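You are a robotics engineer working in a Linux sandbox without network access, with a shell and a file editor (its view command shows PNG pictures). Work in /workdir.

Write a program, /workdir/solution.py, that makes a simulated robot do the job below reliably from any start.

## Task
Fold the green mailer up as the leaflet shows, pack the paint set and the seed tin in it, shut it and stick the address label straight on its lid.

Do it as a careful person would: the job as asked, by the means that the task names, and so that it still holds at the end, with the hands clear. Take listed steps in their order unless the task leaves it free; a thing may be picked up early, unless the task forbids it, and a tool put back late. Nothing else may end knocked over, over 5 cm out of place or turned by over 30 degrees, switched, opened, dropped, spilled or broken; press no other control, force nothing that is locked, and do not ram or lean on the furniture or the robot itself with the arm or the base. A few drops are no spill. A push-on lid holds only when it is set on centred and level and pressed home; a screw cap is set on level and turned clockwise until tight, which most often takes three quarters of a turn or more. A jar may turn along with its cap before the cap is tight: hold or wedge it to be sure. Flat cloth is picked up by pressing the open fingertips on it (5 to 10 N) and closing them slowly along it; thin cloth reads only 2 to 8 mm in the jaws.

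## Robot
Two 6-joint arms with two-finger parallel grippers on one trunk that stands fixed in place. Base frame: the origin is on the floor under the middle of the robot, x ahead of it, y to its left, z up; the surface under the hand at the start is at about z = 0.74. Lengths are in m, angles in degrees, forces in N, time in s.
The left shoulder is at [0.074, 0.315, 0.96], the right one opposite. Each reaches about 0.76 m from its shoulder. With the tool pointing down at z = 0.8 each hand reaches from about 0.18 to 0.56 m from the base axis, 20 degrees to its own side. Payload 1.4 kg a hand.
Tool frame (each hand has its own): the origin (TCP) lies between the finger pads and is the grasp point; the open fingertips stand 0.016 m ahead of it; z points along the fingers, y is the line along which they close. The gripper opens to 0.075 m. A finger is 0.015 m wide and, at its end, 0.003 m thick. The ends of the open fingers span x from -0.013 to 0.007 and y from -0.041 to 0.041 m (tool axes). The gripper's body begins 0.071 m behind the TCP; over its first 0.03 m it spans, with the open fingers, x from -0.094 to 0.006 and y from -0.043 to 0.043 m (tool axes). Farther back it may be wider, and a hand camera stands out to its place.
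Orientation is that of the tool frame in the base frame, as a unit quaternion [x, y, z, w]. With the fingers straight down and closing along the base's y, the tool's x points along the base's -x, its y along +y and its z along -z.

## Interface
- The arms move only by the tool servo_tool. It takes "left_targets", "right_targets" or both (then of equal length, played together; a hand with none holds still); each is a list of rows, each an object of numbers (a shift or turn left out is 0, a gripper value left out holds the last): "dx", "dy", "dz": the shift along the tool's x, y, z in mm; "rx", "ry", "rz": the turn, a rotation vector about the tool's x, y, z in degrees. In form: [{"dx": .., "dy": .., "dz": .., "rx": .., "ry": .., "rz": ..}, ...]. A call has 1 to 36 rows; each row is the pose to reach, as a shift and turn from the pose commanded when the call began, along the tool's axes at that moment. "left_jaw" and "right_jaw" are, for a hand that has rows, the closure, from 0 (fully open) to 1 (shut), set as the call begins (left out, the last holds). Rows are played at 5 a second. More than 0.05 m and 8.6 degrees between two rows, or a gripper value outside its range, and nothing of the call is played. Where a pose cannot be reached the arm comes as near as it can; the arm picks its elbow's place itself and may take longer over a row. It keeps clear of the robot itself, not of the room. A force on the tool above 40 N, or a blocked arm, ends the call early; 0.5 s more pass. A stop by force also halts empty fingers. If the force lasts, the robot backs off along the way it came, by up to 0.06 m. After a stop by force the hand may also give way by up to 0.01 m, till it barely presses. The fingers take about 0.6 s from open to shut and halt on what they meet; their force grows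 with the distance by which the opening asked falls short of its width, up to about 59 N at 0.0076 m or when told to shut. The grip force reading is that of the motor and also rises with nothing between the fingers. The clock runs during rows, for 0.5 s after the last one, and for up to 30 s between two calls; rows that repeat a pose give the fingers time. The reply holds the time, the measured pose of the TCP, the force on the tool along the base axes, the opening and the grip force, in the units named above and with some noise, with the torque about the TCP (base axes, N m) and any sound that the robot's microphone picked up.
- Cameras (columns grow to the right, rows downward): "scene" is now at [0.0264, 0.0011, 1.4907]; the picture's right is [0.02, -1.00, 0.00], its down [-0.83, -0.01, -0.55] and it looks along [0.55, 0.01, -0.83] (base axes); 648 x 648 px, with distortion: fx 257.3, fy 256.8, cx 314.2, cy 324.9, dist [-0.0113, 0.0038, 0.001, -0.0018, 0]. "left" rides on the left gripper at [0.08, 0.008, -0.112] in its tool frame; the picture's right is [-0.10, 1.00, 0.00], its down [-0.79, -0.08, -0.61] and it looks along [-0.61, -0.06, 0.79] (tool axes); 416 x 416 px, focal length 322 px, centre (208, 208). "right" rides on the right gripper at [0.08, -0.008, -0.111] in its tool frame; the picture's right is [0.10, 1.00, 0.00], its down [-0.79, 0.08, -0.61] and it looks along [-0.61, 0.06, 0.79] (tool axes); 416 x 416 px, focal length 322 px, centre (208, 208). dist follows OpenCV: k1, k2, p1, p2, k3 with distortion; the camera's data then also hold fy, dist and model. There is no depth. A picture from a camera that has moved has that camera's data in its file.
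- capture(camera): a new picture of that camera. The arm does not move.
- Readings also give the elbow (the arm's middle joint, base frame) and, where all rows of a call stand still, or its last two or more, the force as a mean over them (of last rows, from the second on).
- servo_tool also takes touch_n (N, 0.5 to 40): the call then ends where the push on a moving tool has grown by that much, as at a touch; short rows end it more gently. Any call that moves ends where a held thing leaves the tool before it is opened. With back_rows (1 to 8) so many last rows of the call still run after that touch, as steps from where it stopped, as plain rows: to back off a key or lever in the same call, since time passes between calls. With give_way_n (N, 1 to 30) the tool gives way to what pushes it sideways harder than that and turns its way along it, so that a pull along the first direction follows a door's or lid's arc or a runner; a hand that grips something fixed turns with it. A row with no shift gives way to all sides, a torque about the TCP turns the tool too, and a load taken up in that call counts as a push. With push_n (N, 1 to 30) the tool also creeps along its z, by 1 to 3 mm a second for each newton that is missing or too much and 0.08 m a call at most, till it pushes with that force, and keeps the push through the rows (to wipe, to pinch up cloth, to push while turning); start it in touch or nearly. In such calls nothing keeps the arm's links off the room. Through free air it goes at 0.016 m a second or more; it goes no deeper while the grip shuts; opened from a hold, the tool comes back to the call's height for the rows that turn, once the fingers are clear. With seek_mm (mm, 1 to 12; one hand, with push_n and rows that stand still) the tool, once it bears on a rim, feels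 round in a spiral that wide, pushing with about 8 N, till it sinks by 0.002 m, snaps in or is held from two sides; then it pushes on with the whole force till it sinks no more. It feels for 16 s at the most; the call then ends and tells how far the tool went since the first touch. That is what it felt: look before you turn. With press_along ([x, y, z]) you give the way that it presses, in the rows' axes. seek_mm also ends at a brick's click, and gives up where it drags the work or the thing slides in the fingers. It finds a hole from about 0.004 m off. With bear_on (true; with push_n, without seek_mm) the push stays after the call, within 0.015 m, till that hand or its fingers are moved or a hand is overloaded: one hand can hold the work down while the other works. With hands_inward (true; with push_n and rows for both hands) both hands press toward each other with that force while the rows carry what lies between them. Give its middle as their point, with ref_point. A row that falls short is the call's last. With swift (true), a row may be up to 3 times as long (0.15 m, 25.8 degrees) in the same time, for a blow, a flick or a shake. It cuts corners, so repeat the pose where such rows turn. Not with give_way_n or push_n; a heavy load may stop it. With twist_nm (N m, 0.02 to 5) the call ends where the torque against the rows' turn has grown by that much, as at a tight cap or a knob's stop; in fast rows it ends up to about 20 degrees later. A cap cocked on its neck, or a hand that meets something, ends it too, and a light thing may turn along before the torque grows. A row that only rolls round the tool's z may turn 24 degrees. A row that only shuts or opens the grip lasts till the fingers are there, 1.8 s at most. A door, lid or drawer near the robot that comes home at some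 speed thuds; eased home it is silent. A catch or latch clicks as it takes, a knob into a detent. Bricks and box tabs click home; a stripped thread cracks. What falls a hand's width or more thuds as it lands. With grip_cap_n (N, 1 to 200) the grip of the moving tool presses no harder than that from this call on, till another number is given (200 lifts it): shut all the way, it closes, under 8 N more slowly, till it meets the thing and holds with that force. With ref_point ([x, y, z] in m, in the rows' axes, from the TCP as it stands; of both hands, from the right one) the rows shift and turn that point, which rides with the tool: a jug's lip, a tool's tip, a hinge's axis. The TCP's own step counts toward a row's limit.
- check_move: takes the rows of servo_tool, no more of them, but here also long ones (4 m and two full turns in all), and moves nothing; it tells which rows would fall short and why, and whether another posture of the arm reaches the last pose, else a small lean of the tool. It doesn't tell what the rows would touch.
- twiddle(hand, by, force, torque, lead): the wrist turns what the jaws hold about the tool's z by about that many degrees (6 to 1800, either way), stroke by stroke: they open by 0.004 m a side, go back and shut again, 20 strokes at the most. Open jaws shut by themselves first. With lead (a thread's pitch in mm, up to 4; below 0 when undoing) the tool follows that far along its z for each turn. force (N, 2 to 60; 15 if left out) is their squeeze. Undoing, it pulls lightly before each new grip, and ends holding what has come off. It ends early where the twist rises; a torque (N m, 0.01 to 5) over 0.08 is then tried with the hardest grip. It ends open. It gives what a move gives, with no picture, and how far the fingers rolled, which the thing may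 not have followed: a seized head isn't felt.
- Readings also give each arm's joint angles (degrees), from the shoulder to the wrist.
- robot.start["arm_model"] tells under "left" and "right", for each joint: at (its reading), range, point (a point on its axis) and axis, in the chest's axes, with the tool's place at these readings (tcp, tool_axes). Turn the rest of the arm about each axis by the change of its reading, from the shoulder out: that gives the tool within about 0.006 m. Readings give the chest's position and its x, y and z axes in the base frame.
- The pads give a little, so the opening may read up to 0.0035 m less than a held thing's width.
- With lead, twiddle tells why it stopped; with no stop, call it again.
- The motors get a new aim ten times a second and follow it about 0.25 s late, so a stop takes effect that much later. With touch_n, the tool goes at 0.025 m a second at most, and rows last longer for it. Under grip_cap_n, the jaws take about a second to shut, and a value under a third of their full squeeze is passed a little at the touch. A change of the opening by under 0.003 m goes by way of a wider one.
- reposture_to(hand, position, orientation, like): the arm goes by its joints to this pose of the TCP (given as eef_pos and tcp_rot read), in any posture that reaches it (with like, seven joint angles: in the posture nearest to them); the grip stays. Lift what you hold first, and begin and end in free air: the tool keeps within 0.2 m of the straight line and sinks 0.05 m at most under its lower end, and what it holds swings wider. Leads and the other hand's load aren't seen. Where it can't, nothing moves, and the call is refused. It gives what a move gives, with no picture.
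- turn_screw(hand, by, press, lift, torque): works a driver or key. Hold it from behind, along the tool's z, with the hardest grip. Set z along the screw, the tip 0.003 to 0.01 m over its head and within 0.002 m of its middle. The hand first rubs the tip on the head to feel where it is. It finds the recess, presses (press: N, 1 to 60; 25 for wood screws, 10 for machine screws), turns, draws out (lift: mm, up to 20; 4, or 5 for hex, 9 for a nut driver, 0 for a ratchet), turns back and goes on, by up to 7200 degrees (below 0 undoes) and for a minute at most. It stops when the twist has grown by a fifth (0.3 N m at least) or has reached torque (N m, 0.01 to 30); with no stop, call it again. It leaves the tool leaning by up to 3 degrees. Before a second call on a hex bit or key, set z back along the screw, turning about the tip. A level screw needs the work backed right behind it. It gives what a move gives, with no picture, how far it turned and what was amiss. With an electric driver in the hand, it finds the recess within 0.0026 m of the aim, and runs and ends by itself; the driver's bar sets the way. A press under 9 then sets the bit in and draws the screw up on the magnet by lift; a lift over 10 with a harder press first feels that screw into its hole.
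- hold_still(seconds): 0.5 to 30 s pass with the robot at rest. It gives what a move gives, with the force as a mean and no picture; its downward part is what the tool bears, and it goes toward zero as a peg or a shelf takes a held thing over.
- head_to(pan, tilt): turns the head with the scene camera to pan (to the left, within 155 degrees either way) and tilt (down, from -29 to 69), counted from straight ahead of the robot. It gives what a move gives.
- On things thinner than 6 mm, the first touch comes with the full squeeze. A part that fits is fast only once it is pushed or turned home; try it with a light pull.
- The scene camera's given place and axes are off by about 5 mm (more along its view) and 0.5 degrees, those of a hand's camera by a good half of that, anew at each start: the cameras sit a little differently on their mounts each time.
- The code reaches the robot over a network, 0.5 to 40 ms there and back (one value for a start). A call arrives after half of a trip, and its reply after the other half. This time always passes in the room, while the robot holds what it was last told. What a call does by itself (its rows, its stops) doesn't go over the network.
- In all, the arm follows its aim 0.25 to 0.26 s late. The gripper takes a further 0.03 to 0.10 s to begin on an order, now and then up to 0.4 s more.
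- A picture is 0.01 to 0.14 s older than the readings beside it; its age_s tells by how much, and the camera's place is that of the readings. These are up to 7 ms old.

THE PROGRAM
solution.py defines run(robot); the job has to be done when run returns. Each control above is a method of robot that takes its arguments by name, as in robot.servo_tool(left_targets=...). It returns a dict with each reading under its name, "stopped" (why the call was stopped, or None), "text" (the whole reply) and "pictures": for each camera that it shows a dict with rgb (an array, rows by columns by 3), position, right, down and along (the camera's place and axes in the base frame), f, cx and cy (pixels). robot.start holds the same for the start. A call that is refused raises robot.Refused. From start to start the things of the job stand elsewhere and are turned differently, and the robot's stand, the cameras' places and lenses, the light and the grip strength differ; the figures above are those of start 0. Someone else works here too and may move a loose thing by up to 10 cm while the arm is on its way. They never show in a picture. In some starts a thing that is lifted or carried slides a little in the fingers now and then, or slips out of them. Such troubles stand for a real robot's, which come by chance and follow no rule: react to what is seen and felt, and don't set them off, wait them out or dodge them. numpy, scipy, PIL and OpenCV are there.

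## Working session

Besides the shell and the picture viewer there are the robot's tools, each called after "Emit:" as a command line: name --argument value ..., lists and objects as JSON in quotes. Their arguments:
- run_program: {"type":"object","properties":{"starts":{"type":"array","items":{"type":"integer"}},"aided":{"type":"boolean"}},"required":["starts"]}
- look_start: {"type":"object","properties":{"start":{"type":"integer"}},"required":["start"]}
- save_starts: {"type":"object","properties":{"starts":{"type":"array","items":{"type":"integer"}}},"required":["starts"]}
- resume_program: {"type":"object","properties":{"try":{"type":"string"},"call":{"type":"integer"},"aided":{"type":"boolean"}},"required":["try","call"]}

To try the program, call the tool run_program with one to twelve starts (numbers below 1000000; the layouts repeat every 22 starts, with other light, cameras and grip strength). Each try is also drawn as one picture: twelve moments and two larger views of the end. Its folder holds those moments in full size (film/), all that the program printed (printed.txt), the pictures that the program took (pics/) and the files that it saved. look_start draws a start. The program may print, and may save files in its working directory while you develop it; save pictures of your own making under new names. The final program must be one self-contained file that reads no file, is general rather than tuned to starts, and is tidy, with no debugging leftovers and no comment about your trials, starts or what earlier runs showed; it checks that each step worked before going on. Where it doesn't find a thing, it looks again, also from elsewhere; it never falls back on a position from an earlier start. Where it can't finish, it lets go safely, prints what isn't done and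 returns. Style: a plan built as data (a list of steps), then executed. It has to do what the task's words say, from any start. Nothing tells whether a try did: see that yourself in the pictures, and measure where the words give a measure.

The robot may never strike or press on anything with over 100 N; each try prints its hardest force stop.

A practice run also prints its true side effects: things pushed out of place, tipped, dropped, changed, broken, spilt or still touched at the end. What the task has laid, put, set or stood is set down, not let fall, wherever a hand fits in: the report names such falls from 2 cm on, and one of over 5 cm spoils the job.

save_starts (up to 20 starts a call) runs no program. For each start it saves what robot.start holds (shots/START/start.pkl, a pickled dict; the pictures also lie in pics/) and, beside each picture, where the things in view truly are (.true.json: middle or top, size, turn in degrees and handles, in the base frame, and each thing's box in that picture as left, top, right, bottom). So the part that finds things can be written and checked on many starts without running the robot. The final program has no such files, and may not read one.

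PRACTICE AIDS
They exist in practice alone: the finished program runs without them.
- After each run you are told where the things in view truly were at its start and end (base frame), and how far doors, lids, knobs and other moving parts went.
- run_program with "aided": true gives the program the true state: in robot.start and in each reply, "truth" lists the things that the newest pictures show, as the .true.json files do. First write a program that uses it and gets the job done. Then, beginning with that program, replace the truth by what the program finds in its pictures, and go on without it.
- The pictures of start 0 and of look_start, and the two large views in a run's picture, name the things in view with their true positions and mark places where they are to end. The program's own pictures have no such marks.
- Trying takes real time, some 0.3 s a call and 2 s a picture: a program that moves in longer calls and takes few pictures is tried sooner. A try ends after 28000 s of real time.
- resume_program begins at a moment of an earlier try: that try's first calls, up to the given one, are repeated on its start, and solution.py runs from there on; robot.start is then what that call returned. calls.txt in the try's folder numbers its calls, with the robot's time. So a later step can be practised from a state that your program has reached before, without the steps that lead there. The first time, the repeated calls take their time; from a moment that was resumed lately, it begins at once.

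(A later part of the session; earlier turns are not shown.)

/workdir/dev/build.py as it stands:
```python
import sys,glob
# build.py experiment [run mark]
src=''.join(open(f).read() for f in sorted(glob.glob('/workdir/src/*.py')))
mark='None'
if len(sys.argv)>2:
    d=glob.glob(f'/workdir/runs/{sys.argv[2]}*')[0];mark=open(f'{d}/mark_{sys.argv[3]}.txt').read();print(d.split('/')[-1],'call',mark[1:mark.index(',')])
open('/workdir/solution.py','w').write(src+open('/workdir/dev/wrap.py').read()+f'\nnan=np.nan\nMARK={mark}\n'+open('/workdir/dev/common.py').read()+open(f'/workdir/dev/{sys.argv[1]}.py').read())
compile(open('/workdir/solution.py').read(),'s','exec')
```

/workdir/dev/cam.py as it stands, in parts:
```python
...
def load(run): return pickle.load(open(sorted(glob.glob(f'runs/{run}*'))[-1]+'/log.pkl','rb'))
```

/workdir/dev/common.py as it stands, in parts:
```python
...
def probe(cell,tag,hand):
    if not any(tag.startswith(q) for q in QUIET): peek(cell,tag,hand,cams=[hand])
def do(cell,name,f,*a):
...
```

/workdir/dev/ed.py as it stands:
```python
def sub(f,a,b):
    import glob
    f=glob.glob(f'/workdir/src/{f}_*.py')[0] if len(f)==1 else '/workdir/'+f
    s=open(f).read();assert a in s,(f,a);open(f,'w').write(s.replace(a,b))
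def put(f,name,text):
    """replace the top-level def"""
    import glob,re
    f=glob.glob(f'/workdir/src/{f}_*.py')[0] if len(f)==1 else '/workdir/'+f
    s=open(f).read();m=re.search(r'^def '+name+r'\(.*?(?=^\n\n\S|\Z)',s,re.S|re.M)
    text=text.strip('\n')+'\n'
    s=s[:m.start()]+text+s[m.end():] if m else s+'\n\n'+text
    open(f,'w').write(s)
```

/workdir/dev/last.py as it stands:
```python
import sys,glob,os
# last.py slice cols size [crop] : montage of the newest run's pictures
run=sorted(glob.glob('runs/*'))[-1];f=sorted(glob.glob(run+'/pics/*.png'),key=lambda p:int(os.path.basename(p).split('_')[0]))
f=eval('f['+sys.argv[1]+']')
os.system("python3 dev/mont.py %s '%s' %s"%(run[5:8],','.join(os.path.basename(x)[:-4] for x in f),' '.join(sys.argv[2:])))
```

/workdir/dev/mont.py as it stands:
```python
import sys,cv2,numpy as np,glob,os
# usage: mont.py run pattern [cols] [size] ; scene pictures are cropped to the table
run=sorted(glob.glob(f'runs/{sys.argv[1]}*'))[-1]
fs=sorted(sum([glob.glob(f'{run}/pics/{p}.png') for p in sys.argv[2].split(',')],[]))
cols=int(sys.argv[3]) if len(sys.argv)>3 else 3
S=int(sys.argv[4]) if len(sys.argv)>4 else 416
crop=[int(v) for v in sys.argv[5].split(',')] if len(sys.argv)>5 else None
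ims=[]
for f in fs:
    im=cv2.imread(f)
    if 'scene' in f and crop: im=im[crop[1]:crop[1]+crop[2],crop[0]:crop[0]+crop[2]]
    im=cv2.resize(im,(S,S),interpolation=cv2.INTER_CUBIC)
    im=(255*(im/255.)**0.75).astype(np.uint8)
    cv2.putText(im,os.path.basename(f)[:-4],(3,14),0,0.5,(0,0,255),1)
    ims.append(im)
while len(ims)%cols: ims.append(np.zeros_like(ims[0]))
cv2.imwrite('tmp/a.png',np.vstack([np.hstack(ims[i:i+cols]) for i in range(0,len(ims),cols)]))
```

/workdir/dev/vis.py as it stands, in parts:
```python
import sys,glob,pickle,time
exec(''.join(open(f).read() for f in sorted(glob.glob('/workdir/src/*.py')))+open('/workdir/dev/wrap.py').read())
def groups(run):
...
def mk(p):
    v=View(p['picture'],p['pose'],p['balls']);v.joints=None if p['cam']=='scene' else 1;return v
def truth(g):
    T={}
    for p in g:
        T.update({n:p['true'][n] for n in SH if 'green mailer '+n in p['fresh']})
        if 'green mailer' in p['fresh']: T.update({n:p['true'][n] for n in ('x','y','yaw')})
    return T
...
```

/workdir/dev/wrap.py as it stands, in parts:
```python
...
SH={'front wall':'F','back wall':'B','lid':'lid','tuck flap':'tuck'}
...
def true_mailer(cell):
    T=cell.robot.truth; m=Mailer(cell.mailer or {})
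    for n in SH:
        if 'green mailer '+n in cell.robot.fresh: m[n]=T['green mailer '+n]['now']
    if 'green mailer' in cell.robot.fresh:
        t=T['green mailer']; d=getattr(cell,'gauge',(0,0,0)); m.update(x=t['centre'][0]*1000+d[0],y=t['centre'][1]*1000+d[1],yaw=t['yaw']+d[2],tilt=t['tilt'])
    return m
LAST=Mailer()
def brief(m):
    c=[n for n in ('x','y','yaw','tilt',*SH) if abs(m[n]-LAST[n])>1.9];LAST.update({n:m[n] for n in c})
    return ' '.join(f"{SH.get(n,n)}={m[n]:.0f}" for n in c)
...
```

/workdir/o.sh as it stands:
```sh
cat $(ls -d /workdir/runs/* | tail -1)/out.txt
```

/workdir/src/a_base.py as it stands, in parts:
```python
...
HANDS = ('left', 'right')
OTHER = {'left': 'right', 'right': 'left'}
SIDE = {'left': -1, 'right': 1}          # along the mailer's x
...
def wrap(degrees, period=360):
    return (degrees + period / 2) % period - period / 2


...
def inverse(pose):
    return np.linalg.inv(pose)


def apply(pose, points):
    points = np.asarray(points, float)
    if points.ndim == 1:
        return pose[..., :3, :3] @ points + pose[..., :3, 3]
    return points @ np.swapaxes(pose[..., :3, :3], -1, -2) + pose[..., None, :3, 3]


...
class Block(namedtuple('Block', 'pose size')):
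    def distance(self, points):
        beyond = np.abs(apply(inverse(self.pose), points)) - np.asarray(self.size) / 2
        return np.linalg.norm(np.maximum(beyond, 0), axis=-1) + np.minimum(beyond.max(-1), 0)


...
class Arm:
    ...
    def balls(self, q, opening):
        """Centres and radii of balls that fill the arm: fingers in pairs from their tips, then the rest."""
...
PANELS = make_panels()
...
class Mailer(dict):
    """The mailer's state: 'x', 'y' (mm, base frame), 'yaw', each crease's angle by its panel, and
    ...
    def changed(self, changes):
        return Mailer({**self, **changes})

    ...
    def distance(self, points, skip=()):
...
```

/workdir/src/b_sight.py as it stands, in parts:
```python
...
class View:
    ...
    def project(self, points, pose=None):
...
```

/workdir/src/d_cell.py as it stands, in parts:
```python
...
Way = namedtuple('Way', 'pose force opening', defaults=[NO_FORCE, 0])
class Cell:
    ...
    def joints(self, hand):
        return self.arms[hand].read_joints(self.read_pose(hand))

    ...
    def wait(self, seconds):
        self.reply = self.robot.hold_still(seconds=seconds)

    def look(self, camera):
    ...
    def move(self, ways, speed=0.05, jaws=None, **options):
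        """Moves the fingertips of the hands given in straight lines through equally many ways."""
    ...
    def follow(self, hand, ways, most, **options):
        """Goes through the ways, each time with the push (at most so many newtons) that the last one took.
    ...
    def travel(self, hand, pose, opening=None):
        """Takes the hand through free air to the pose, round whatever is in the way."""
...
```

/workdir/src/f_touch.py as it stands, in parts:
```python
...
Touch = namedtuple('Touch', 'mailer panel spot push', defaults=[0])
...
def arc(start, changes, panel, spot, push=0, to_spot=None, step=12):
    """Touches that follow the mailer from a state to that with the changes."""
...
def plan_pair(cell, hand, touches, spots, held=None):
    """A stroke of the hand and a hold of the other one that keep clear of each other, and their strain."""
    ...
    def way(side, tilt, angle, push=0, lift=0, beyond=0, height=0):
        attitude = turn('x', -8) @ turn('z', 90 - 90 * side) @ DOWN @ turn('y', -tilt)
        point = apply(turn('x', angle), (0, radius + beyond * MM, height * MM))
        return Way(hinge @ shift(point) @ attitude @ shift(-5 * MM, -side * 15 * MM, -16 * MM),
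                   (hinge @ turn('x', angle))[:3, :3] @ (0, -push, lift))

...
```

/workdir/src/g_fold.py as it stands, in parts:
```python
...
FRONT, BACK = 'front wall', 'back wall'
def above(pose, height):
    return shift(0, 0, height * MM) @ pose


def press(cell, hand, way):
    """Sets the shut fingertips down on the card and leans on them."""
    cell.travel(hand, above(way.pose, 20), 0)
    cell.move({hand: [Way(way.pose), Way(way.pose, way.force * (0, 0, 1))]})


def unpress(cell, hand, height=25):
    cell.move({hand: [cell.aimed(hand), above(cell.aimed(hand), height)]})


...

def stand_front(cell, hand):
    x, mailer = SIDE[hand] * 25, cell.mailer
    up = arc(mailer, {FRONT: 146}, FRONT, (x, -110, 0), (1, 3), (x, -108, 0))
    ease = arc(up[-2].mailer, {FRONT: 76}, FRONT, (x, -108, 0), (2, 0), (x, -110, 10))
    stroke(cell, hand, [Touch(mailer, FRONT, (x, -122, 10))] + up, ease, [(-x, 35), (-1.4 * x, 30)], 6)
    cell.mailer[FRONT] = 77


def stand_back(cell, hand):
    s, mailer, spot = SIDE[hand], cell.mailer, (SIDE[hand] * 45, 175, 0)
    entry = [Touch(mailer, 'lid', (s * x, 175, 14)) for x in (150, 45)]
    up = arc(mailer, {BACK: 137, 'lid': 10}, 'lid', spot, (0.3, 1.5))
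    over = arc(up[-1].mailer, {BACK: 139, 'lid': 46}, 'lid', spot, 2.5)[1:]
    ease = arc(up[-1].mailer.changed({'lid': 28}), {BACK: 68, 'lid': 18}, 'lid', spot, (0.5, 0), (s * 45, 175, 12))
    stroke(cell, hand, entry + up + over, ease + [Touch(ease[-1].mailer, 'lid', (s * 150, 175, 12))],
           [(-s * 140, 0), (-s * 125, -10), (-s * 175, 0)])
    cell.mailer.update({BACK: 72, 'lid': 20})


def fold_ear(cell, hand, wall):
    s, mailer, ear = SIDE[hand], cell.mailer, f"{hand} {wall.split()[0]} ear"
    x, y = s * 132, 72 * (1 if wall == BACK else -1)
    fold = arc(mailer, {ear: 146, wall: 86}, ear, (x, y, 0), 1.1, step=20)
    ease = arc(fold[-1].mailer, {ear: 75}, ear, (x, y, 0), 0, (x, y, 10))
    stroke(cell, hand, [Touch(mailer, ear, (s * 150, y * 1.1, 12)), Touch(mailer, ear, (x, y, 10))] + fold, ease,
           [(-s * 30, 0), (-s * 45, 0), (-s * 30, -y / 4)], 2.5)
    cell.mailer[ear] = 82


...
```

```bash
cd /workdir && python3 -c "
import json,glob
for f in sorted(glob.glob('shots/16/pics/*scene.true.json')):
    for t in json.load(open(f))['things']: print(json.dumps(t)[:520])
"
```

```text
{"name": "green mailer", "centre": [0.44, 0.021, 0.741], "size": [0.186, 0.113, 0.003], "yaw": -94.0, "tilt": 0, "foot_top_z": [0.74, 0.743], "box": [284, 308, 364, 359]}
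{"name": "paint set", "centre": [0.459, 0.448, 0.758], "size": [0.09, 0.034, 0.018], "yaw": 6.0, "tilt": 0, "foot_top_z": [0.749, 0.767], "box": [148, 291, 171, 324]}
{"name": "green mailer inside", "top": [0.444, 0.021, 0.743], "size": [0.142, 0.086], "yaw": -94.0}
{"name": "seed tin", "centre": [0.468, 0.358, 0.758], "size": [0.05, 0.05, 0.018], "yaw": 6.0, "tilt": 0, "foot_top_z": [0.749, 0.767], "box": [184, 300, 204, 316]}
{"name": "address label", "centre": [0.467, -0.293, 0.815], "size": [0.05, 0.076, 0.0], "yaw": -100.0, "tilt": 0, "foot_top_z": [0.815, 0.816], "box": [449, 305, 473, 337]}
{"name": "green mailer left front ear", "centre": [0.36, 0.141, 0.741], "handles": [[0.365, 0.16, 0.741]], "moves": "turns", "axis": [1.0, -0.06, 0.0], "pivot": [0.357, 0.116, 0.741], "now": -0.0, "shut_open": [90.0, 0.0], "box": [260, 345, 285, 370]}
{"name": "green mailer left wall top", "centre": [0.45, 0.181, 0.741], "moves": "turns", "axis": [1.0, -0.06, 0.0], "pivot": [0.449, 0.177, 0.741], "now": 0.0, "shut_open": [90.0, 0.0], "box": [257, 306, 269, 342]}
{"name": "green mailer left inner wall", "centre": [0.452, 0.215, 0.741], "handles": [[0.453, 0.238, 0.741]], "moves": "turns", "axis": [1.0, -0.06, 0.0], "pivot": [0.45, 0.184, 0.741], "now": 0.0, "shut_open": [90.0, 0.0], "box": [233, 305, 267, 342]}
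{"name": "green mailer left outer wall", "centre": [0.447, 0.146, 0.741], "moves": "turns", "axis": [1.0, -0.06, 0.0], "pivot": [0.446, 0.114, 0.741], "now": -0.0, "shut_open": [90.0, 0.0], "box": [258, 305, 293, 347]}
{"name": "green mailer front wall", "centre": [0.352, 0.026, 0.741], "moves": "turns", "axis": [0.06, 1.0, 0.0], "pivot": [0.383, 0.024, 0.741], "now": 0.0, "shut_open": [90.0, 0.0], "box": [280, 347, 359, 383]}
{"name": "green mailer left back ear", "centre": [0.533, 0.13, 0.741], "handles": [[0.531, 0.15, 0.741]], "moves": "turns", "axis": [1.0, -0.06, 0.0], "pivot": [0.534, 0.105, 0.741], "now": 0.0, "shut_open": [90.0, 0.0], "box": [275, 290, 298, 308]}
{"name": "label feeder", "centre": [0.511, -0.301, 0.777], "size": [0.12, 0.118, 0.075], "yaw": -100.0, "tilt": 0, "foot_top_z": [0.74, 0.815], "box": [426, 281, 487, 343]}
{"name": "gift board", "centre": [0.464, 0.4, 0.744], "size": [0.13, 0.18, 0.009], "yaw": 6.0, "tilt": 0, "foot_top_z": [0.74, 0.749], "box": [139, 289, 219, 333]}
{"name": "green mailer back wall", "centre": [0.528, 0.016, 0.741], "moves": "turns", "axis": [-0.06, -1.0, 0.0], "pivot": [0.496, 0.018, 0.741], "now": -0.0, "shut_open": [90.0, 0.0], "box": [294, 290, 366, 319]}
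{"name": "green mailer right inner wall", "centre": [0.428, -0.173, 0.741], "handles": [[0.427, -0.196, 0.741]], "moves": "turns", "axis": [-1.0, 0.06, 0.0], "pivot": [0.43, -0.142, 0.741], "now": 0.0, "shut_open": [90.0, 0.0], "box": [388, 324, 416, 365]}
{"name": "green mailer right front ear", "centre": [0.346, -0.088, 0.741], "handles": [[0.349, -0.108, 0.741]], "moves": "turns", "axis": [-1.0, 0.06, 0.0], "pivot": [0.346, -0.063, 0.741], "now": -0.0, "shut_open": [90.0, 0.0], "box": [356, 359, 380, 383]}
```

```bash
cd /workdir && python3 - <<'E'
import sys;sys.path.insert(0,'dev')
from ed import *
put('g','stroke','''
def stroke(cell, hand, inward, outward, spots, most=4, dwell=0):
    """One hand goes through the touches while the other holds the mailer down at one of the spots.
    The crease is given `dwell` seconds to set."""
    ways, hold, worst = plan_pair(cell, hand, inward + outward, spots)
    inward, outward = ways[:len(inward)], ways[len(inward):]
    press(cell, OTHER[hand], hold)
    cell.travel(hand, inward[0].pose, 0)
    gone = cell.follow(hand, inward[1:], most)
    if dwell:
        cell.wait(dwell)
    probe(cell, 'dwelt', hand)
    cell.move({hand: outward if gone > len(inward) - 3 else [Way(way.pose) for way in inward[gone - 1::-1]]}, speed=0.08)
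    unpress(cell, OTHER[hand])
''')
sub('g',"[(-x, 35), (-1.4 * x, 30)], 6)\n    cell.mailer[FRONT] = 77","[(-x, 35), (-1.4 * x, 30)], 8, 30)\n    cell.mailer[FRONT] = 83")
sub('g',"(-s * 175, 0)])\n    cell.mailer.update({BACK: 72","(-s * 175, 0)], dwell=30)\n    cell.mailer.update({BACK: 82")
sub('g',"(-s * 30, -y / 4)], 2.5)","(-s * 30, -y / 4)], 2.5, 15)")
E
cat > dev/f9.py <<'E'
QUIET=['a','f']
def main(cell):
    do(cell,'back2',stand_back,'left')
    do(cell,'front',stand_front,'left')
    for h in HANDS:
        for w in (BACK,FRONT): do(cell,h[0]+w[0],fold_ear,h,w)
E
python3 dev/build.py f9 036 back1
```

```text
036_start16 call 239
```

Emit:
resume_program --try "036_start16" --call 239 --aided true

```text
start 16: the program ran to its end; ended at 856 s after 252 calls; force stops 1, the hardest at 40 N; side effects: none; picture: runs/045_start16/film.png
truly, at the start (base frame, m): green mailer middle [0.44, 0.021, 0.741], turned -94.0 degrees; paint set middle [0.459, 0.448, 0.758], turned 6.0 degrees; green mailer inside top [0.444, 0.021, 0.743], turned -94.0 degrees; seed tin middle [0.468, 0.358, 0.758], turned 6.0 degrees; address label middle [0.467, -0.293, 0.815], turned -100.0 degrees; green mailer left front ear middle [0.36, 0.141, 0.741], turned to -0.0 degrees (shut 90.0, open 0.0); green mailer left wall top middle [0.45, 0.181, 0.741], turned to 0.0 degrees (shut 90.0, open 0.0); green mailer left inner wall middle [0.452, 0.215, 0.741], turned to 0.0 degrees (shut 90.0, open 0.0); green mailer left outer wall middle [0.447, 0.146, 0.741], turned to -0.0 degrees (shut 90.0, open 0.0); green mailer front wall middle [0.352, 0.026, 0.741], turned to 0.0 degrees (shut 90.0, open 0.0); green mailer left back ear middle [0.533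, 0.13, 0.741], turned to 0.0 degrees (shut 90.0, open 0.0); label feeder middle [0.511, -0.301, 0.777], turned -100.0 degrees; gift board middle [0.464, 0.4, 0.744], turned 6.0 degrees; green mailer back wall middle [0.528, 0.016, 0.741], turned to -0.0 degrees (shut 90.0, open 0.0); green mailer right inner wall middle [0.428, -0.173, 0.741], turned to 0.0 degrees (shut 90.0, open 0.0); green mailer right front ear middle [0.346, -0.088, 0.741], turned to -0.0 degrees (shut 90.0, open 0.0)
truly, at the end (base frame, m): green mailer middle [0.433, 0.003, 0.741], turned -105.0 degrees; paint set middle [0.459, 0.448, 0.758], turned 6.0 degrees; green mailer inside top [0.437, 0.002, 0.743], turned -105.0 degrees; seed tin middle [0.468, 0.358, 0.758], turned 6.0 degrees; address label middle [0.467, -0.293, 0.815], turned -100.0 degrees; green mailer right lid wing middle [0.489, -0.12, 0.855], turned to 1.7 degrees (shut 90.0, open 0.0); green mailer left front ear middle [0.398, 0.111, 0.78], turned to 78.3 degrees (shut 90.0, open 0.0); green mailer left lid wing middle [0.534, 0.083, 0.856], turned to 24.5 degrees (shut 90.0, open 0.0); green mailer tuck flap middle [0.527, -0.021, 0.937], turned to -1.4 degrees (shut 90.0, open 0.0); green mailer right back ear middle [0.453, -0.096, 0.779], turned to 87.6 degrees (shut 90.0, open 0.0); green mailer right inner wall middle [0.384, -0.184, 0.742], turned to 0.3 degrees (shut 90.0, open 0.0); green mailer right wall top middle [0.392, -0.151, 0.742], turned to -0.4 degrees (shut 90.0, open 0.0); green mailer right front ear middle [0.328, -0.088, 0.763], turned to 1.0 degrees (shut 90.0, open 0.0); green mailer right outer wall middle [0.401, -0.117, 0.742], turned to 0.1 degrees (shut 90.0, open 0.0); green mailer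 lid middle [0.517, -0.019, 0.855], turned to 15.1 degrees (shut 90.0, open 0.0); green mailer left back ear middle [0.5, 0.081, 0.779], turned to 84.8 degrees (shut 90.0, open 0.0)
truly, parts that move: green mailer left front ear turns from 90 (shut) to 0 (open) degrees: -0 at the start, -0.4 to 132.1 on the way, 78.3 at the end; green mailer left wall top turns from 90 (shut) to 0 (open) degrees: 0 at the start, 0 to 0.3 on the way, 0.1 at the end; green mailer left inner wall turns from 90 (shut) to 0 (open) degrees: 0 at the start, 0 to 0 on the way, -0 at the end; green mailer left outer wall turns from 90 (shut) to 0 (open) degrees: -0 at the start, -0 to 0.1 on the way, 0 at the end; green mailer front wall turns from 90 (shut) to 0 (open) degrees: 0 at the start, 0 to 106.8 on the way, 43.6 at the end; green mailer left back ear turns from 90 (shut) to 0 (open) degrees: 0 at the start, -9.2 to 142.4 on the way, 84.8 at the end; green mailer back wall turns from 90 (shut) to 0 (open) degrees: -0 at the start, -0 to 142.5 on the way, 68.1 at the end; green mailer right inner wall turns from 90 (shut) to 0 (open) degrees: 0 at the start, 0 to 0.7 on the way, 0.3 at the end
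```

```bash
cd /workdir && sh o.sh
```

```text
   way2 1.6 [lean80@-169 cam@-72] J5:9 Lw#14:1 ap243 sag1
   way3 1.1 [lean80@180 cam@-84] J5:3 Lw#9:12 ap228 sag2
stand_back strain 1.96 hold [lean40@0 cam@-0] [175.   0.] push [lean60@-167 cam@-60] [lean50@-180 cam@-80] [lean60@-167 cam@-76]
459 #277 dwelt l[-47,-43,43] e[-2,3,-1] F[0.8,0.1,-4.3] w0 x=405 y=9 yaw=-96 F=33 B=142 lid=37 Lw=25 Rbe=-13
486 #292 == back2 B=87 lid=20 Lbe=-2 Rbe=-1
     misfit
   way12 0.8 [lean50@-150 cam@140] J3:27 F#2:26 ap14 sag6
   way13 1.0 [lean40@-144 cam@145] J3:31 F#2:28 ap10 sag6
   hold7 2.6 [lean30@-45 cam@4] J3:57 F#17:5 ap10 sag103
stand_front strain 2.40 hold [lean30@-45 cam@4] [35. 30.] push [lean40@-162 cam@143] [lean50@-165 cam@125] [lean60@-154 cam@135] [lean40@-144 cam@145]
560 #326 dwelt l[-37,-40,7] e[-12,-22,-29] F[0.0,3.7,-1.0] w0 x=422 y=6 yaw=-103 F=78 B=80 tuck=3 Lw=22 Ri=-2
585 #341 == front x=424 F=55 tuck=1 Lw=25 Ri=0
     misfit tuck+4
fold_ear strain 0.54 hold [lean40@-108 cam@-104] [45.  0.] push [lean50@-165 cam@-65] [lean60@-129 cam@-34] [lean60@-154 cam@-62]
639 #369 dwelt l[-58,31,20] e[0,0,1] F[0.9,1.2,-0.3] w0 lid=16 tuck=5 Lbe=142
655 #380 == lb lid=19 tuck=1 Lbe=85
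     misfit tuck+4
fold_ear strain 0.14 hold [lean30@-112 cam@-87] [45.  0.] push [lean50@-120 cam@-30] [lean60@-154 cam@-62]
703 #408 dwelt l[-58,-31,18] e[1,-2,-1] F[0.3,-1.0,0.0] w0 F=42 tuck=5 Lfe=132
719 #419 == lf tuck=1 Lfe=78
     misfit
fold_ear strain 0.48 hold [lean30@-68 cam@-93] [-30. -18.] push [lean20@60 cam@-73] [lean40@-36 cam@-110] [lean60@-39 cam@-132] [lean50@-45 cam@-125]
775 #449 dwelt r[61,34,19] e[2,5,1] F[-1.8,1.0,-0.6] w0 B=76 lid=15 tuck=5 Rbe=147
792 #462 == rb tuck=-1 Rbe=88
     misfit
fold_ear strain 0.86 hold [lean10@180 cam@-180] [-45.   0.] push [lean40@-0 cam@-114] [lean50@-15 cam@-115]
JOLT row 5 (right hand): the force ['fold_ear', 'stroke', 'follow', 'move']
838 #478 dwelt r[138,-85,6] e[6,0,2] F[-9.5,1.3,-4.6] w0 y=8 yaw=-105 B=68 tuck=2
856 #491 == rf tuck=-1
     misfit
```

```bash
cd /workdir && ls runs/045*/pics | head -40; ls runs/045*/film; grep -n "" runs/045*/calls.txt | sed -n 292,335p | cut -c1-150; python3 dev/last.py 3:8 5 330 220,230,220
```

```text
279_right.json
279_right.png
320_left.json
320_left.png
334_scene.json
334_scene.png
335_left.json
335_left.png
336_right.json
336_right.png
372_left.json
372_left.png
385_scene.json
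385_scene.png
386_left.json
386_left.png
387_right.json
387_right.png
416_left.json
416_left.png
426_scene.json
426_scene.png
427_left.json
427_left.png
428_right.json
428_right.png
457_left.json
457_left.png
466_scene.json
466_scene.png
467_left.json
467_left.png
468_right.json
468_right.png
499_right.json
499_right.png
510_scene.json
510_scene.png
511_left.json
511_left.png
00_376s.png
01_419s.png
02_459s.png
03_486s.png
04_560s.png
05_585s.png
06_650s.png
07_655s.png
08_719s.png
09_792s.png
10_838s.png
11_856s.png
292:292 486.0 s capture
293:293 494.3 s check_move
294:294 499.1 s servo_tool
295:295 499.1 s check_move
296:296 503.6 s servo_tool
297:297 503.6 s check_move
298:298 506.1 s servo_tool
299:299 507.2 s check_move
300:300 512.7 s servo_tool
301:301 512.7 s check_move
302:302 517.5 s servo_tool
303:303 517.5 s check_move
304:304 518.9 s servo_tool
305:305 518.9 s check_move
306:306 519.8 s servo_tool
307:307 519.8 s check_move
308:308 520.7 s servo_tool
309:309 520.7 s check_move
310:310 521.7 s servo_tool
311:311 521.7 s check_move
312:312 522.8 s servo_tool
313:313 522.8 s check_move
314:314 524.0 s servo_tool
315:315 524.0 s check_move
316:316 525.0 s servo_tool
317:317 525.0 s check_move
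318:318 526.3 s servo_tool
319:319 526.3 s check_move
320:320 527.2 s servo_tool
321:321 527.2 s check_move
322:322 528.3 s servo_tool
323:323 528.3 s check_move
324:324 529.0 s servo_tool
325:325 559.5 s hold_still
326:326 559.5 s capture
327:327 559.6 s check_move
328:328 562.9 s servo_tool
329:329 562.9 s check_move
330:330 565.6 s servo_tool
331:331 565.9 s check_move
332:332 571.0 s servo_tool
333:333 571.0 s check_move
334:334 575.5 s servo_tool
335:335 576.7 s check_move
```

View /workdir/tmp/a.png

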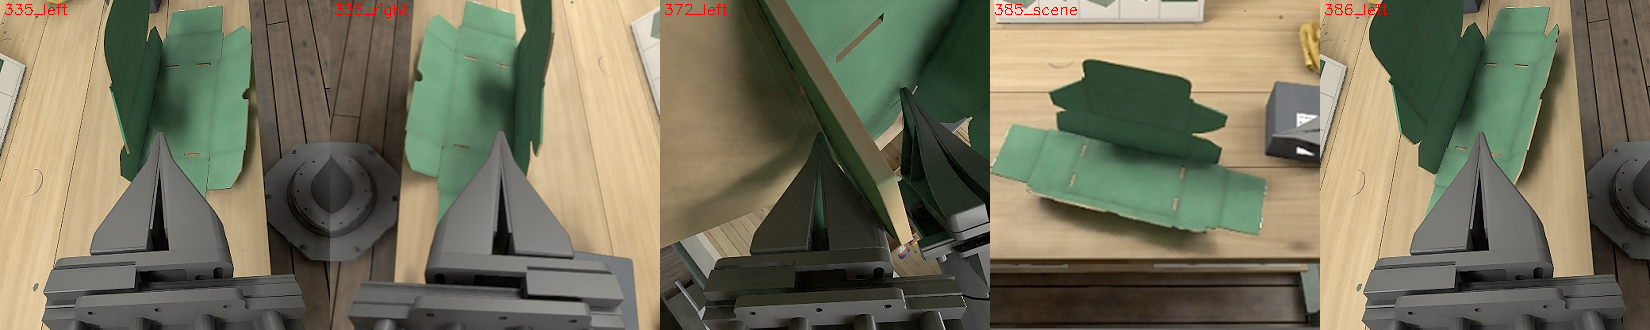

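```bash
cd /workdir && python3 - <<'E'
import sys;sys.path.insert(0,'dev')
from ed import *
put('g','stand_front','''
def stand_front(cell, hand):
    x, mailer = SIDE[hand] * 15, cell.mailer
    up = arc(mailer, {FRONT: 146}, FRONT, (x, -110, 0), (1, 3), (x, -108, 0))
    ease = arc(up[-2].mailer, {FRONT: 80}, FRONT, (x, -108, 0), (2, 0), (x, -110, 10))
    stroke(cell, hand, [Touch(mailer, FRONT, (x, -122, 10))] + up, ease, [(-x, 22), (-2 * x, 22)], 8, 30)
    cell.mailer[FRONT] = 83
''')
put('g','stand_back','''
def stand_back(cell, hand):
    s, mailer, spot = SIDE[hand], cell.mailer, (SIDE[hand] * 45, 170, 0)
    entry = [Touch(mailer, 'lid', (s * x, 170, 14)) for x in (150, 45)]
    up = arc(mailer, {BACK: 137, 'lid': 10}, 'lid', spot, (0.3, 1.5)) + [Touch(mailer.changed({BACK: 142, 'lid': 16}), 'lid', spot, 2)]
    ease = arc(up[-2].mailer, {BACK: 78, 'lid': 2}, 'lid', spot, (1, 0), (s * 45, 170, 12))
    stroke(cell, hand, entry + up, ease + [Touch(ease[-1].mailer, 'lid', (s * 150, 170, 12))],
           [(-s * 140, 0), (-s * 125, -10), (-s * 175, 0)], dwell=30)
    cell.mailer.update({BACK: 83, 'lid': 4})
''')
put('g','square_wall','''
def square_wall(cell, hand, wall):
    """Nudges a wall that has been pushed outwards upright again."""
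    s, mailer = SIDE[hand], cell.mailer
    panel, x, y = ('lid', s * 55, 160) if wall == BACK else (FRONT, s * 55, -106)
    entry = [Touch(mailer, panel, (s * 150, y, 14)), Touch(mailer, panel, (x, y, 14))]
    up = arc(mailer, {wall: 97}, panel, (x, y, 0), (0, 0.5), step=8)
    ease = [Touch(mailer.changed({wall: 84}), panel, (along, y, 14)) for along in (x, s * 150)]
    stroke(cell, hand, entry + up, ease, [(-s * 30, 0), (-s * 45, 0), (-s * 30, -15)], 2, 5)
    cell.mailer[wall] = 84
''')
E
cat > dev/f9.py <<'E'
QUIET=['a','f']
def main(cell):
    do(cell,'front',stand_front,'left')
    do(cell,'back2',stand_back,'left')
    for h in HANDS:
        for w in (BACK,FRONT): do(cell,h[0]+w[0],fold_ear,h,w)
    for w in (BACK,FRONT): do(cell,'sq'+w[0],square_wall,'left',w)
E
python3 dev/build.py f9 036 back1
```

```text
036_start16 call 239
```

Emit:
resume_program --try "036_start16" --call 239 --aided true

```text
start 16: the program ran to its end; ended at 976 s after 336 calls; force stops 0; side effects: none; picture: runs/046_start16/film.png
truly, at the start (base frame, m): green mailer middle [0.44, 0.021, 0.741], turned -94.0 degrees; paint set middle [0.459, 0.448, 0.758], turned 6.0 degrees; green mailer inside top [0.444, 0.021, 0.743], turned -94.0 degrees; seed tin middle [0.468, 0.358, 0.758], turned 6.0 degrees; address label middle [0.467, -0.293, 0.815], turned -100.0 degrees; green mailer left front ear middle [0.36, 0.141, 0.741], turned to -0.0 degrees (shut 90.0, open 0.0); green mailer left wall top middle [0.45, 0.181, 0.741], turned to 0.0 degrees (shut 90.0, open 0.0); green mailer left inner wall middle [0.452, 0.215, 0.741], turned to 0.0 degrees (shut 90.0, open 0.0); green mailer left outer wall middle [0.447, 0.146, 0.741], turned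 to -0.0 degrees (shut 90.0, open 0.0); green mailer front wall middle [0.352, 0.026, 0.741], turned to 0.0 degrees (shut 90.0, open 0.0); green mailer left back ear middle [0.533, 0.13, 0.741], turned to 0.0 degrees (shut 90.0, open 0.0); label feeder middle [0.511, -0.301, 0.777], turned -100.0 degrees; gift board middle [0.464, 0.4, 0.744], turned 6.0 degrees; green mailer back wall middle [0.528, 0.016, 0.741], turned to -0.0 degrees (shut 90.0, open 0.0); green mailer right inner wall middle [0.428, -0.173, 0.741], turned to 0.0 degrees (shut 90.0, open 0.0); green mailer right front ear middle [0.346, -0.088, 0.741], turned to -0.0 degrees (shut 90.0, open 0.0)
truly, at the end (base frame, m): green mailer middle [0.414, 0.005, 0.741], turned -95.0 degrees; paint set middle [0.459, 0.448, 0.758], turned 6.0 degrees; green mailer inside top [0.418, 0.004, 0.743], turned -95.0 degrees; seed tin middle [0.468, 0.358, 0.758], turned 6.0 degrees; address label middle [0.467, -0.293, 0.815], turned -100.0 degrees; green mailer right lid wing middle [0.491, -0.108, 0.856], turned to -1.3 degrees (shut 90.0, open 0.0); green mailer left lid wing middle [0.502, 0.1, 0.858], turned to 22.3 degrees (shut 90.0, open 0.0); green mailer right front ear middle [0.37, -0.082, 0.774], turned to 87.8 degrees (shut 90.0, open 0.0); green mailer left front ear middle [0.387, 0.1, 0.774], turned to 84.6 degrees (shut 90.0, open 0.0); green mailer right back ear middle [0.445, -0.091, 0.777], turned to 83.1 degrees (shut 90.0, open 0.0); green mailer right inner wall middle [0.396, -0.188, 0.742], turned to 0.3 degrees (shut 90.0, open 0.0); green mailer right wall top middle [0.399, -0.154, 0.742], turned to -0.4 degrees (shut 90.0, open 0.0); green mailer tuck flap middle [0.523, -0.005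, 0.935], turned to -1.4 degrees (shut 90.0, open 0.0); green mailer left inner wall middle [0.432, 0.198, 0.742], turned to -0.1 degrees (shut 90.0, open 0.0); green mailer left back ear middle [0.462, 0.093, 0.777], turned to 84.9 degrees (shut 90.0, open 0.0); green mailer right outer wall middle [0.402, -0.12, 0.742], turned to 0.1 degrees (shut 90.0, open 0.0)
truly, parts that move: green mailer left front ear turns from 90 (shut) to 0 (open) degrees: -0 at the start, -9.7 to 142 on the way, 84.6 at the end; green mailer left wall top turns from 90 (shut) to 0 (open) degrees: 0 at the start, 0 to 0.3 on the way, 0.2 at the end; green mailer left inner wall turns from 90 (shut) to 0 (open) degrees: 0 at the start, -0.1 to 0 on the way, -0.1 at the end; green mailer left outer wall turns from 90 (shut) to 0 (open) degrees: -0 at the start, -0 to 0.1 on the way, 0 at the end; green mailer front wall turns from 90 (shut) to 0 (open) degrees: 0 at the start, 0 to 139.6 on the way, 83.5 at the end; green mailer left back ear turns from 90 (shut) to 0 (open) degrees: 0 at the start, -1.1 to 142.6 on the way, 84.9 at the end; green mailer back wall turns from 90 (shut) to 0 (open) degrees: -0 at the start, -0 to 140.7 on the way, 75.1 at the end; green mailer right inner wall turns from 90 (shut) to 0 (open) degrees: 0 at the start, 0 to 0.7 on the way, 0.3 at the end
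```

```bash
cd /workdir && sh o.sh
```

```text
stand_front strain 0.29 hold [lean20@30 cam@-32] [30. 22.] push [lean30@-135 cam@176] [lean40@-108 cam@-172]
441 #271 dwelt l[-16,-20,35] e[0,-3,1] F[0.7,4.9,-6.0] w0 x=406 y=9 yaw=-97 F=140 B=46 Lfe=-10 Lw=22 Rfe=-10
461 #286 == front F=84 tuck=3 Lfe=-1 Lw=27 Rfe=-1
     misfit
   way2 1.1 [lean70@-169 cam@-57] J5:16 Lw#16:3 ap243 sag2
   way3 0.7 [lean80@-169 cam@-72] J5:9 Lw#16:10 ap229 sag2
stand_back strain 1.64 hold [lean40@0 cam@-0] [175.   0.] push [lean60@-167 cam@-60] [lean60@-180 cam@-82] [lean50@-180 cam@-80] [lean60@-167 cam@-76]
542 #318 dwelt l[-46,-34,66] e[-1,4,1] F[0.4,-1.7,-2.6] w0 F=81 B=141 lid=12 Lw=22 Rbe=-10
568 #333 == back2 B=83 lid=-0 tuck=0 Lbe=-3 Rbe=-1
     misfit tuck+4
fold_ear strain 0.08 hold [lean20@-120 cam@-88] [ 30. -18.] push [lean60@-180 cam@-90] [lean60@-141 cam@-48] [lean60@-141 cam@-56]
624 #361 dwelt l[-59,32,22] e[0,3,3] F[1.0,0.9,-0.6] w0 B=73 lid=2 tuck=4 Lbe=142
640 #372 == lb lid=-0 tuck=0 Lbe=85
     misfit
fold_ear strain 0.09 hold [lean20@30 cam@-2] [45.  0.] push [lean40@-162 cam@-5] [lean40@180 cam@-19]
690 #402 dwelt l[-58,-29,19] e[1,-1,1] F[0.2,-0.6,-0.1] w0 F=78 B=70 tuck=4 Lfe=142
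706 #415 == lf Lfe=85
     misfit
   way1 0.7 [lean40@-0 cam@-66] J5:44 feeder#14:6 ap147 sag0
fold_ear strain 0.87 hold [lean20@180 cam@-180] [-45.   0.] push [lean50@-45 cam@-68] [lean50@-30 cam@-87] [lean50@-60 cam@-102]
766 #447 dwelt r[61,30,17] e[2,2,-1] F[0.5,-0.9,1.1] w0 yaw=-95 B=73 Li=-2 Rbe=140
784 #460 == rb Li=-0 Rbe=83
     misfit Ri-4
fold_ear strain 0.22 hold [lean20@150 cam@-178] [-45.   0.] push [lean30@-22 cam@-146] [lean40@-18 cam@-129]
834 #490 dwelt r[60,-29,16] e[1,-1,-2] F[0.3,-0.9,0.2] w0 B=68 Li=-4 Rfe=147 Rw=-2
852 #503 == rf F=80 Li=-0 Rfe=88
     misfit Li-5 Ri-4
square_wall strain 0.44 hold [lean10@0 cam@15] [ 30. -15.] push [lean60@-167 cam@-68] [lean70@180 cam@-79] [lean60@-180 cam@-82] [lean60@-167 cam@-76]
892 #525 dwelt l[-56,63,104] e[-1,10,-1] F[-0.6,-2.5,0.2] w0 B=92 lid=-3 tuck=-2 Li=-5 Ri=-4
914 #538 == sqb B=82 lid=-1 Li=-0 Ri=0
     misfit
square_wall strain 0.11 hold [lean20@30 cam@-2] [ 30. -15.] push [lean40@-162 cam@175] [lean50@-150 cam@168] [lean50@-165 cam@172]
951 #560 dwelt l[-56,-58,49] e[-1,-2,-2] F[-0.5,0.6,1.2] w0 F=92 B=75 tuck=2 Li=-4 Ri=-2
976 #575 == sqf F=84 tuck=-1 Li=-0 Ri=0
     misfit
```

```bash
cd /workdir && cat > dev/hist.py <<'E'
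import sys,glob,pickle
P=pickle.load(open(glob.glob(f'/workdir/runs/{sys.argv[1]}*')[0]+'/views.pkl','rb'))
for n in sys.argv[2:]:
    k='green mailer '+n
    print(n,' '.join(f"{p['n']}:{p['truth'][k]['now']:.1f}" for p in P if k in p['fresh']))
E
python3 dev/hist.py 046 'back wall' 'front wall'; python3 dev/hist.py 044 'back wall'
python3 - <<'E'
import sys;sys.path.insert(0,'/workdir/dev')
from ed import *
sub('dev/wrap.py',"""    c=[n for n in ('x','y','yaw','tilt',*SH) if abs(m[n]-LAST[n])>1.9]""","""    c=[n for n in ('x','y','yaw','tilt',*SH) if n in m.fresh and abs(m[n]-LAST[n])>1.4]""")
sub('dev/wrap.py',"""tilt=t['tilt'])
    return m""","""tilt=t['tilt'])
    m.fresh=[n for n in SH if 'green mailer '+n in cell.robot.fresh]+['x','y','yaw','tilt']*('green mailer' in cell.robot.fresh)
    return m""")
E
```

```text
back wall 271:46.3 318:140.7 361:73.0 402:69.5 447:72.9 490:67.8 525:92.4 560:75.1
front wall 271:139.6 318:81.1 361:81.1 402:77.9 447:77.8 490:79.7 525:79.7 560:92.4
back wall 373:75.2 376:75.2 379:75.2 382:75.2 385:75.2 389:75.2 392:75.2 395:75.2 398:75.2 401:75.2 404:75.2 408:75.2 411:75.2 415:75.1 417:75.1
```

```bash
cd /workdir && ls runs/046*/film; cat > tmp/t.py <<'E'
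import sys;sys.argv=['x'];exec(open('/workdir/dev/vis.py').read())
P=pickle.load(open(glob.glob('/workdir/runs/046*')[0]+'/views.pkl','rb'))
for p in P:
    if p['cam']=='scene' or 'watch' not in p:
        m=Mailer(p['true']);s=''
        for c,r in p['balls']:
            d=m.distance(c,[n for n in PANELS if 'lid' not in n and 'tuck' not in n])-r;s+=f' #{d.argmin()} {d.min()*1000:.0f}'
        print(p['n'],p.get('watch'),round(m['back wall']),s)
E
python3 tmp/t.py; python3 dev/vis.py 046
```

```text
00_376s.png
01_441s.png
02_492s.png
03_568s.png
04_636s.png
05_674s.png
06_707s.png
07_784s.png
08_834s.png
09_899s.png
10_963s.png
11_976s.png
271 None 46  #0 117 #18 14
284 front 45  #1 231 #0 227
318 None 141  #0 -1 #12 46
331 back2 83  #1 134 #0 135
361 None 73  #22 29 #21 37
370 lb 83  #1 135 #0 138
402 None 70  #22 55 #14 24
413 lf 73  #1 162 #0 157
447 None 73  #17 37 #13 48
458 rb 69  #1 176 #0 174
490 None 68  #17 26 #21 50
501 rf 72  #1 169 #0 165
525 None 92  #0 5 #28 28
536 sqb 84  #1 132 #0 142
560 None 75  #17 118 #14 31
573 sqf 82  #1 135 #0 147
046 front 1s F=84 B=46 tuck=3
046 back2 2s F=81 B=83 tuck=4(+4) Lbe=-3
046 lb 2s F=81 B=73 tuck=4(+4)
046 lf 1s F=78 B=69 tuck=4
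046 rb 1s F=79 B=72 tuck=3 Li=-4(-4) Ri=-4(-4)
046 rf 1s F=80 B=67 tuck=3 Li=-5(-5) Ri=-4(-4)
046 sqb 1s F=80 B=82 tuck=2(+4) Li=-4(-3)
046 sqf 2s F=84 B=74 tuck=2(+3) Li=-3(-3) Ri=-3(-3)
```

```bash
cd /workdir && python3 - <<'E'
import cv2,numpy as np
ims=[cv2.resize(cv2.imread(f'runs/046_start16/film/{n}.png')[220:420,220:460],(720,600),interpolation=cv2.INTER_CUBIC) for n in ('05_674s','08_834s')]
cv2.imwrite('tmp/a.png',(255*(np.hstack(ims)/255.)**0.6).astype(np.uint8))
E
```

```text
(no output)
```

View /workdir/tmp/a.png

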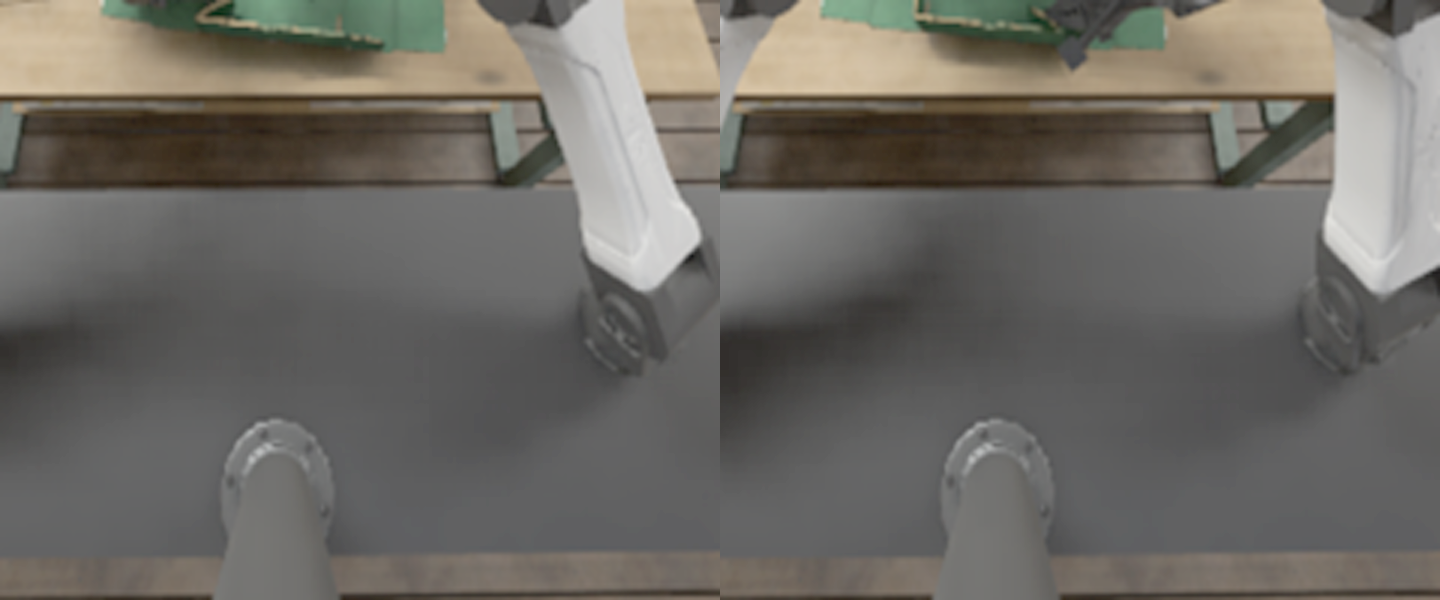

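```bash
cd /workdir && cat > dev/f10.py <<'E'
QUIET=['a','f']
def main(cell):
    def tk(tag):
        cell.look('left');c,r=cell.arms['right'].balls(cell.joints('right'),0);d=cell.mailer.distance(c,[n for n in PANELS if 'lid' not in n and 'tuck' not in n])-r
        print(tag,cell.robot.truth['green mailer tuck flap']['centre'],'green mailer tuck flap' in cell.robot.fresh,d.argmin(),round(d.min()*1000))
    tk('start');cell.wait(30);tk('30s')
    hand='left';s=-1;mailer=cell.mailer;wall=FRONT
    panel, x, y = (FRONT, s * 55, -106)
    entry = [Touch(mailer, panel, (s * 150, y, 14)), Touch(mailer, panel, (x, y, 14))]
    up = arc(mailer, {wall: 97}, panel, (x, y, 0), (0, 0.5), step=8)
    ways,hold,_=plan_pair(cell,hand,entry+up,[(-s * 30, 0), (-s * 45, 0), (-s * 30, -15)])
    cell.travel('right', above(hold.pose, 20), 0);tk('above')
    cell.move({'right': [Way(hold.pose)]});tk('touch')
    cell.move({'right': [hold]});tk('pressed')
    cell.wait(20);tk('20s')
    unpress(cell,'right');tk('unpressed')
E
python3 dev/build.py f10 046 sqb
```

```text
046_start16 call 538
```

Emit:
resume_program --try "046_start16" --call 538 --aided true

```text
start 16: the program ran to its end; ended at 984 s after 19 calls; force stops 0; side effects: none; picture: runs/047_start16/film.png
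truly, at the start (base frame, m): green mailer middle [0.44, 0.021, 0.741], turned -94.0 degrees; paint set middle [0.459, 0.448, 0.758], turned 6.0 degrees; green mailer inside top [0.444, 0.021, 0.743], turned -94.0 degrees; seed tin middle [0.468, 0.358, 0.758], turned 6.0 degrees; address label middle [0.467, -0.293, 0.815], turned -100.0 degrees; green mailer left front ear middle [0.36, 0.141, 0.741], turned to -0.0 degrees (shut 90.0, open 0.0); green mailer left wall top middle [0.45, 0.181, 0.741], turned to 0.0 degrees (shut 90.0, open 0.0); green mailer left inner wall middle [0.452, 0.215, 0.741], turned to 0.0 degrees (shut 90.0, open 0.0); green mailer left outer wall middle [0.447, 0.146, 0.741], turned to -0.0 degrees (shut 90.0, open 0.0); green mailer front wall middle [0.352, 0.026, 0.741], turned to 0.0 degrees (shut 90.0, open 0.0); green mailer left back ear middle [0.533, 0.13, 0.741], turned to 0.0 degrees (shut 90.0, open 0.0); label feeder middle [0.511, -0.301, 0.777], turned -100.0 degrees; gift board middle [0.464, 0.4, 0.744], turned 6.0 degrees; green mailer back wall middle [0.528, 0.016, 0.741], turned to -0.0 degrees (shut 90.0, open 0.0); green mailer right inner wall middle [0.428, -0.173, 0.741], turned to 0.0 degrees (shut 90.0, open 0.0); green mailer right front ear middle [0.346, -0.088, 0.741], turned to -0.0 degrees (shut 90.0, open 0.0)
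truly, at the end (base frame, m): green mailer middle [0.414, 0.005, 0.741], turned -95.0 degrees; paint set middle [0.459, 0.448, 0.758], turned 6.0 degrees; green mailer inside top [0.418, 0.004, 0.743], turned -95.0 degrees; seed tin middle [0.468, 0.358, 0.758], turned 6.0 degrees; green mailer front wall middle [0.352, 0.011, 0.772], turned to 79.7 degrees (shut 90.0, open 0.0); green mailer right front ear middle [0.368, -0.082, 0.776], turned to 87.8 degrees (shut 90.0, open 0.0); green mailer right back ear middle [0.445, -0.091, 0.777], turned to 83.1 degrees (shut 90.0, open 0.0); green mailer back wall middle [0.478, -0.001, 0.772], turned to 75.1 degrees (shut 90.0, open 0.0); green mailer right outer wall middle [0.402, -0.12, 0.742], turned to 0.1 degrees (shut 90.0, open 0.0); green mailer lid middle [0.501, -0.003, 0.855], turned to -0.3 degrees (shut 90.0, open 0.0); green mailer left front ear middle [0.385, 0.1, 0.776], turned to 84.6 degrees (shut 90.0, open 0.0); green mailer right wall top middle [0.399, -0.154, 0.742], turned to -0.4 degrees (shut 90.0, open 0.0); green mailer left back ear middle [0.462, 0.093, 0.777], turned to 84.9 degrees (shut 90.0, open 0.0); green mailer right lid wing middle [0.491, -0.108, 0.856], turned to -1.3 degrees (shut 90.0, open 0.0); green mailer right inner wall middle [0.396, -0.188, 0.742], turned to 0.3 degrees (shut 90.0, open 0.0); green mailer left outer wall middle [0.425, 0.129, 0.742], turned to 0.0 degrees (shut 90.0, open 0.0)
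truly, parts that move: green mailer left front ear turns from 90 (shut) to 0 (open) degrees: -0 at the start, -9.7 to 142 on the way, 84.6 at the end; green mailer left wall top turns from 90 (shut) to 0 (open) degrees: 0 at the start, 0 to 0.3 on the way, 0.2 at the end; green mailer left inner wall turns from 90 (shut) to 0 (open) degrees: 0 at the start, -0.1 to 0 on the way, -0.1 at the end; green mailer left outer wall turns from 90 (shut) to 0 (open) degrees: -0 at the start, -0 to 0.1 on the way, 0 at the end; green mailer front wall turns from 90 (shut) to 0 (open) degrees: 0 at the start, 0 to 139.6 on the way, 79.7 at the end; green mailer left back ear turns from 90 (shut) to 0 (open) degrees: 0 at the start, -1.1 to 142.6 on the way, 84.9 at the end; green mailer back wall turns from 90 (shut) to 0 (open) degrees: -0 at the start, -0 to 140.7 on the way, 75.1 at the end; green mailer right inner wall turns from 90 (shut) to 0 (open) degrees: 0 at the start, 0 to 0.7 on the way, 0.3 at the end
```

```bash
cd /workdir && sh o.sh
```

```text
start [0.497, -0.003, 0.94] True 0 146
30s [0.497, -0.003, 0.94] True 0 146
run strain 0.12 hold [lean20@30 cam@-2] [ 30. -15.] push [lean40@-162 cam@175] [lean50@-150 cam@168]
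above [0.497, -0.003, 0.94] False 14 24
touch [0.497, -0.003, 0.94] False 14 21
pressed [0.497, -0.003, 0.94] False 14 21
20s [0.497, -0.003, 0.94] False 14 21
unpressed [0.497, -0.003, 0.94] False 14 25
```

```bash
cd /workdir && cat > tmp/t.py <<'E'
import sys;sys.argv=['x'];exec(open('/workdir/dev/vis.py').read())
P=pickle.load(open(glob.glob('/workdir/runs/047*')[0]+'/views.pkl','rb'))
ims=[]
for p in (P[0],P[2],P[4]):
    v=mk(p);S=2.2;im=cv2.resize(v.lens['rgb'][:240,90:330,::-1],None,fx=S,fy=S,interpolation=cv2.INTER_CUBIC);im=(255*(im/255.)**0.55).astype(np.uint8)
    c,r=p['balls'][1];d=apply(inverse(v.pose),c)[:,2]
    if p is P[4]:
      for px,rr,dd in zip(v.project(c),r,d): cv2.circle(im,tuple(((px-(90,0))*S).astype(int).tolist()),int(rr/dd*322*S),(0,0,255),1)
    ims.append(im)
cv2.imwrite('tmp/a.png',np.hstack(ims))
E
python3 tmp/t.py
```

```text
(no output)
```

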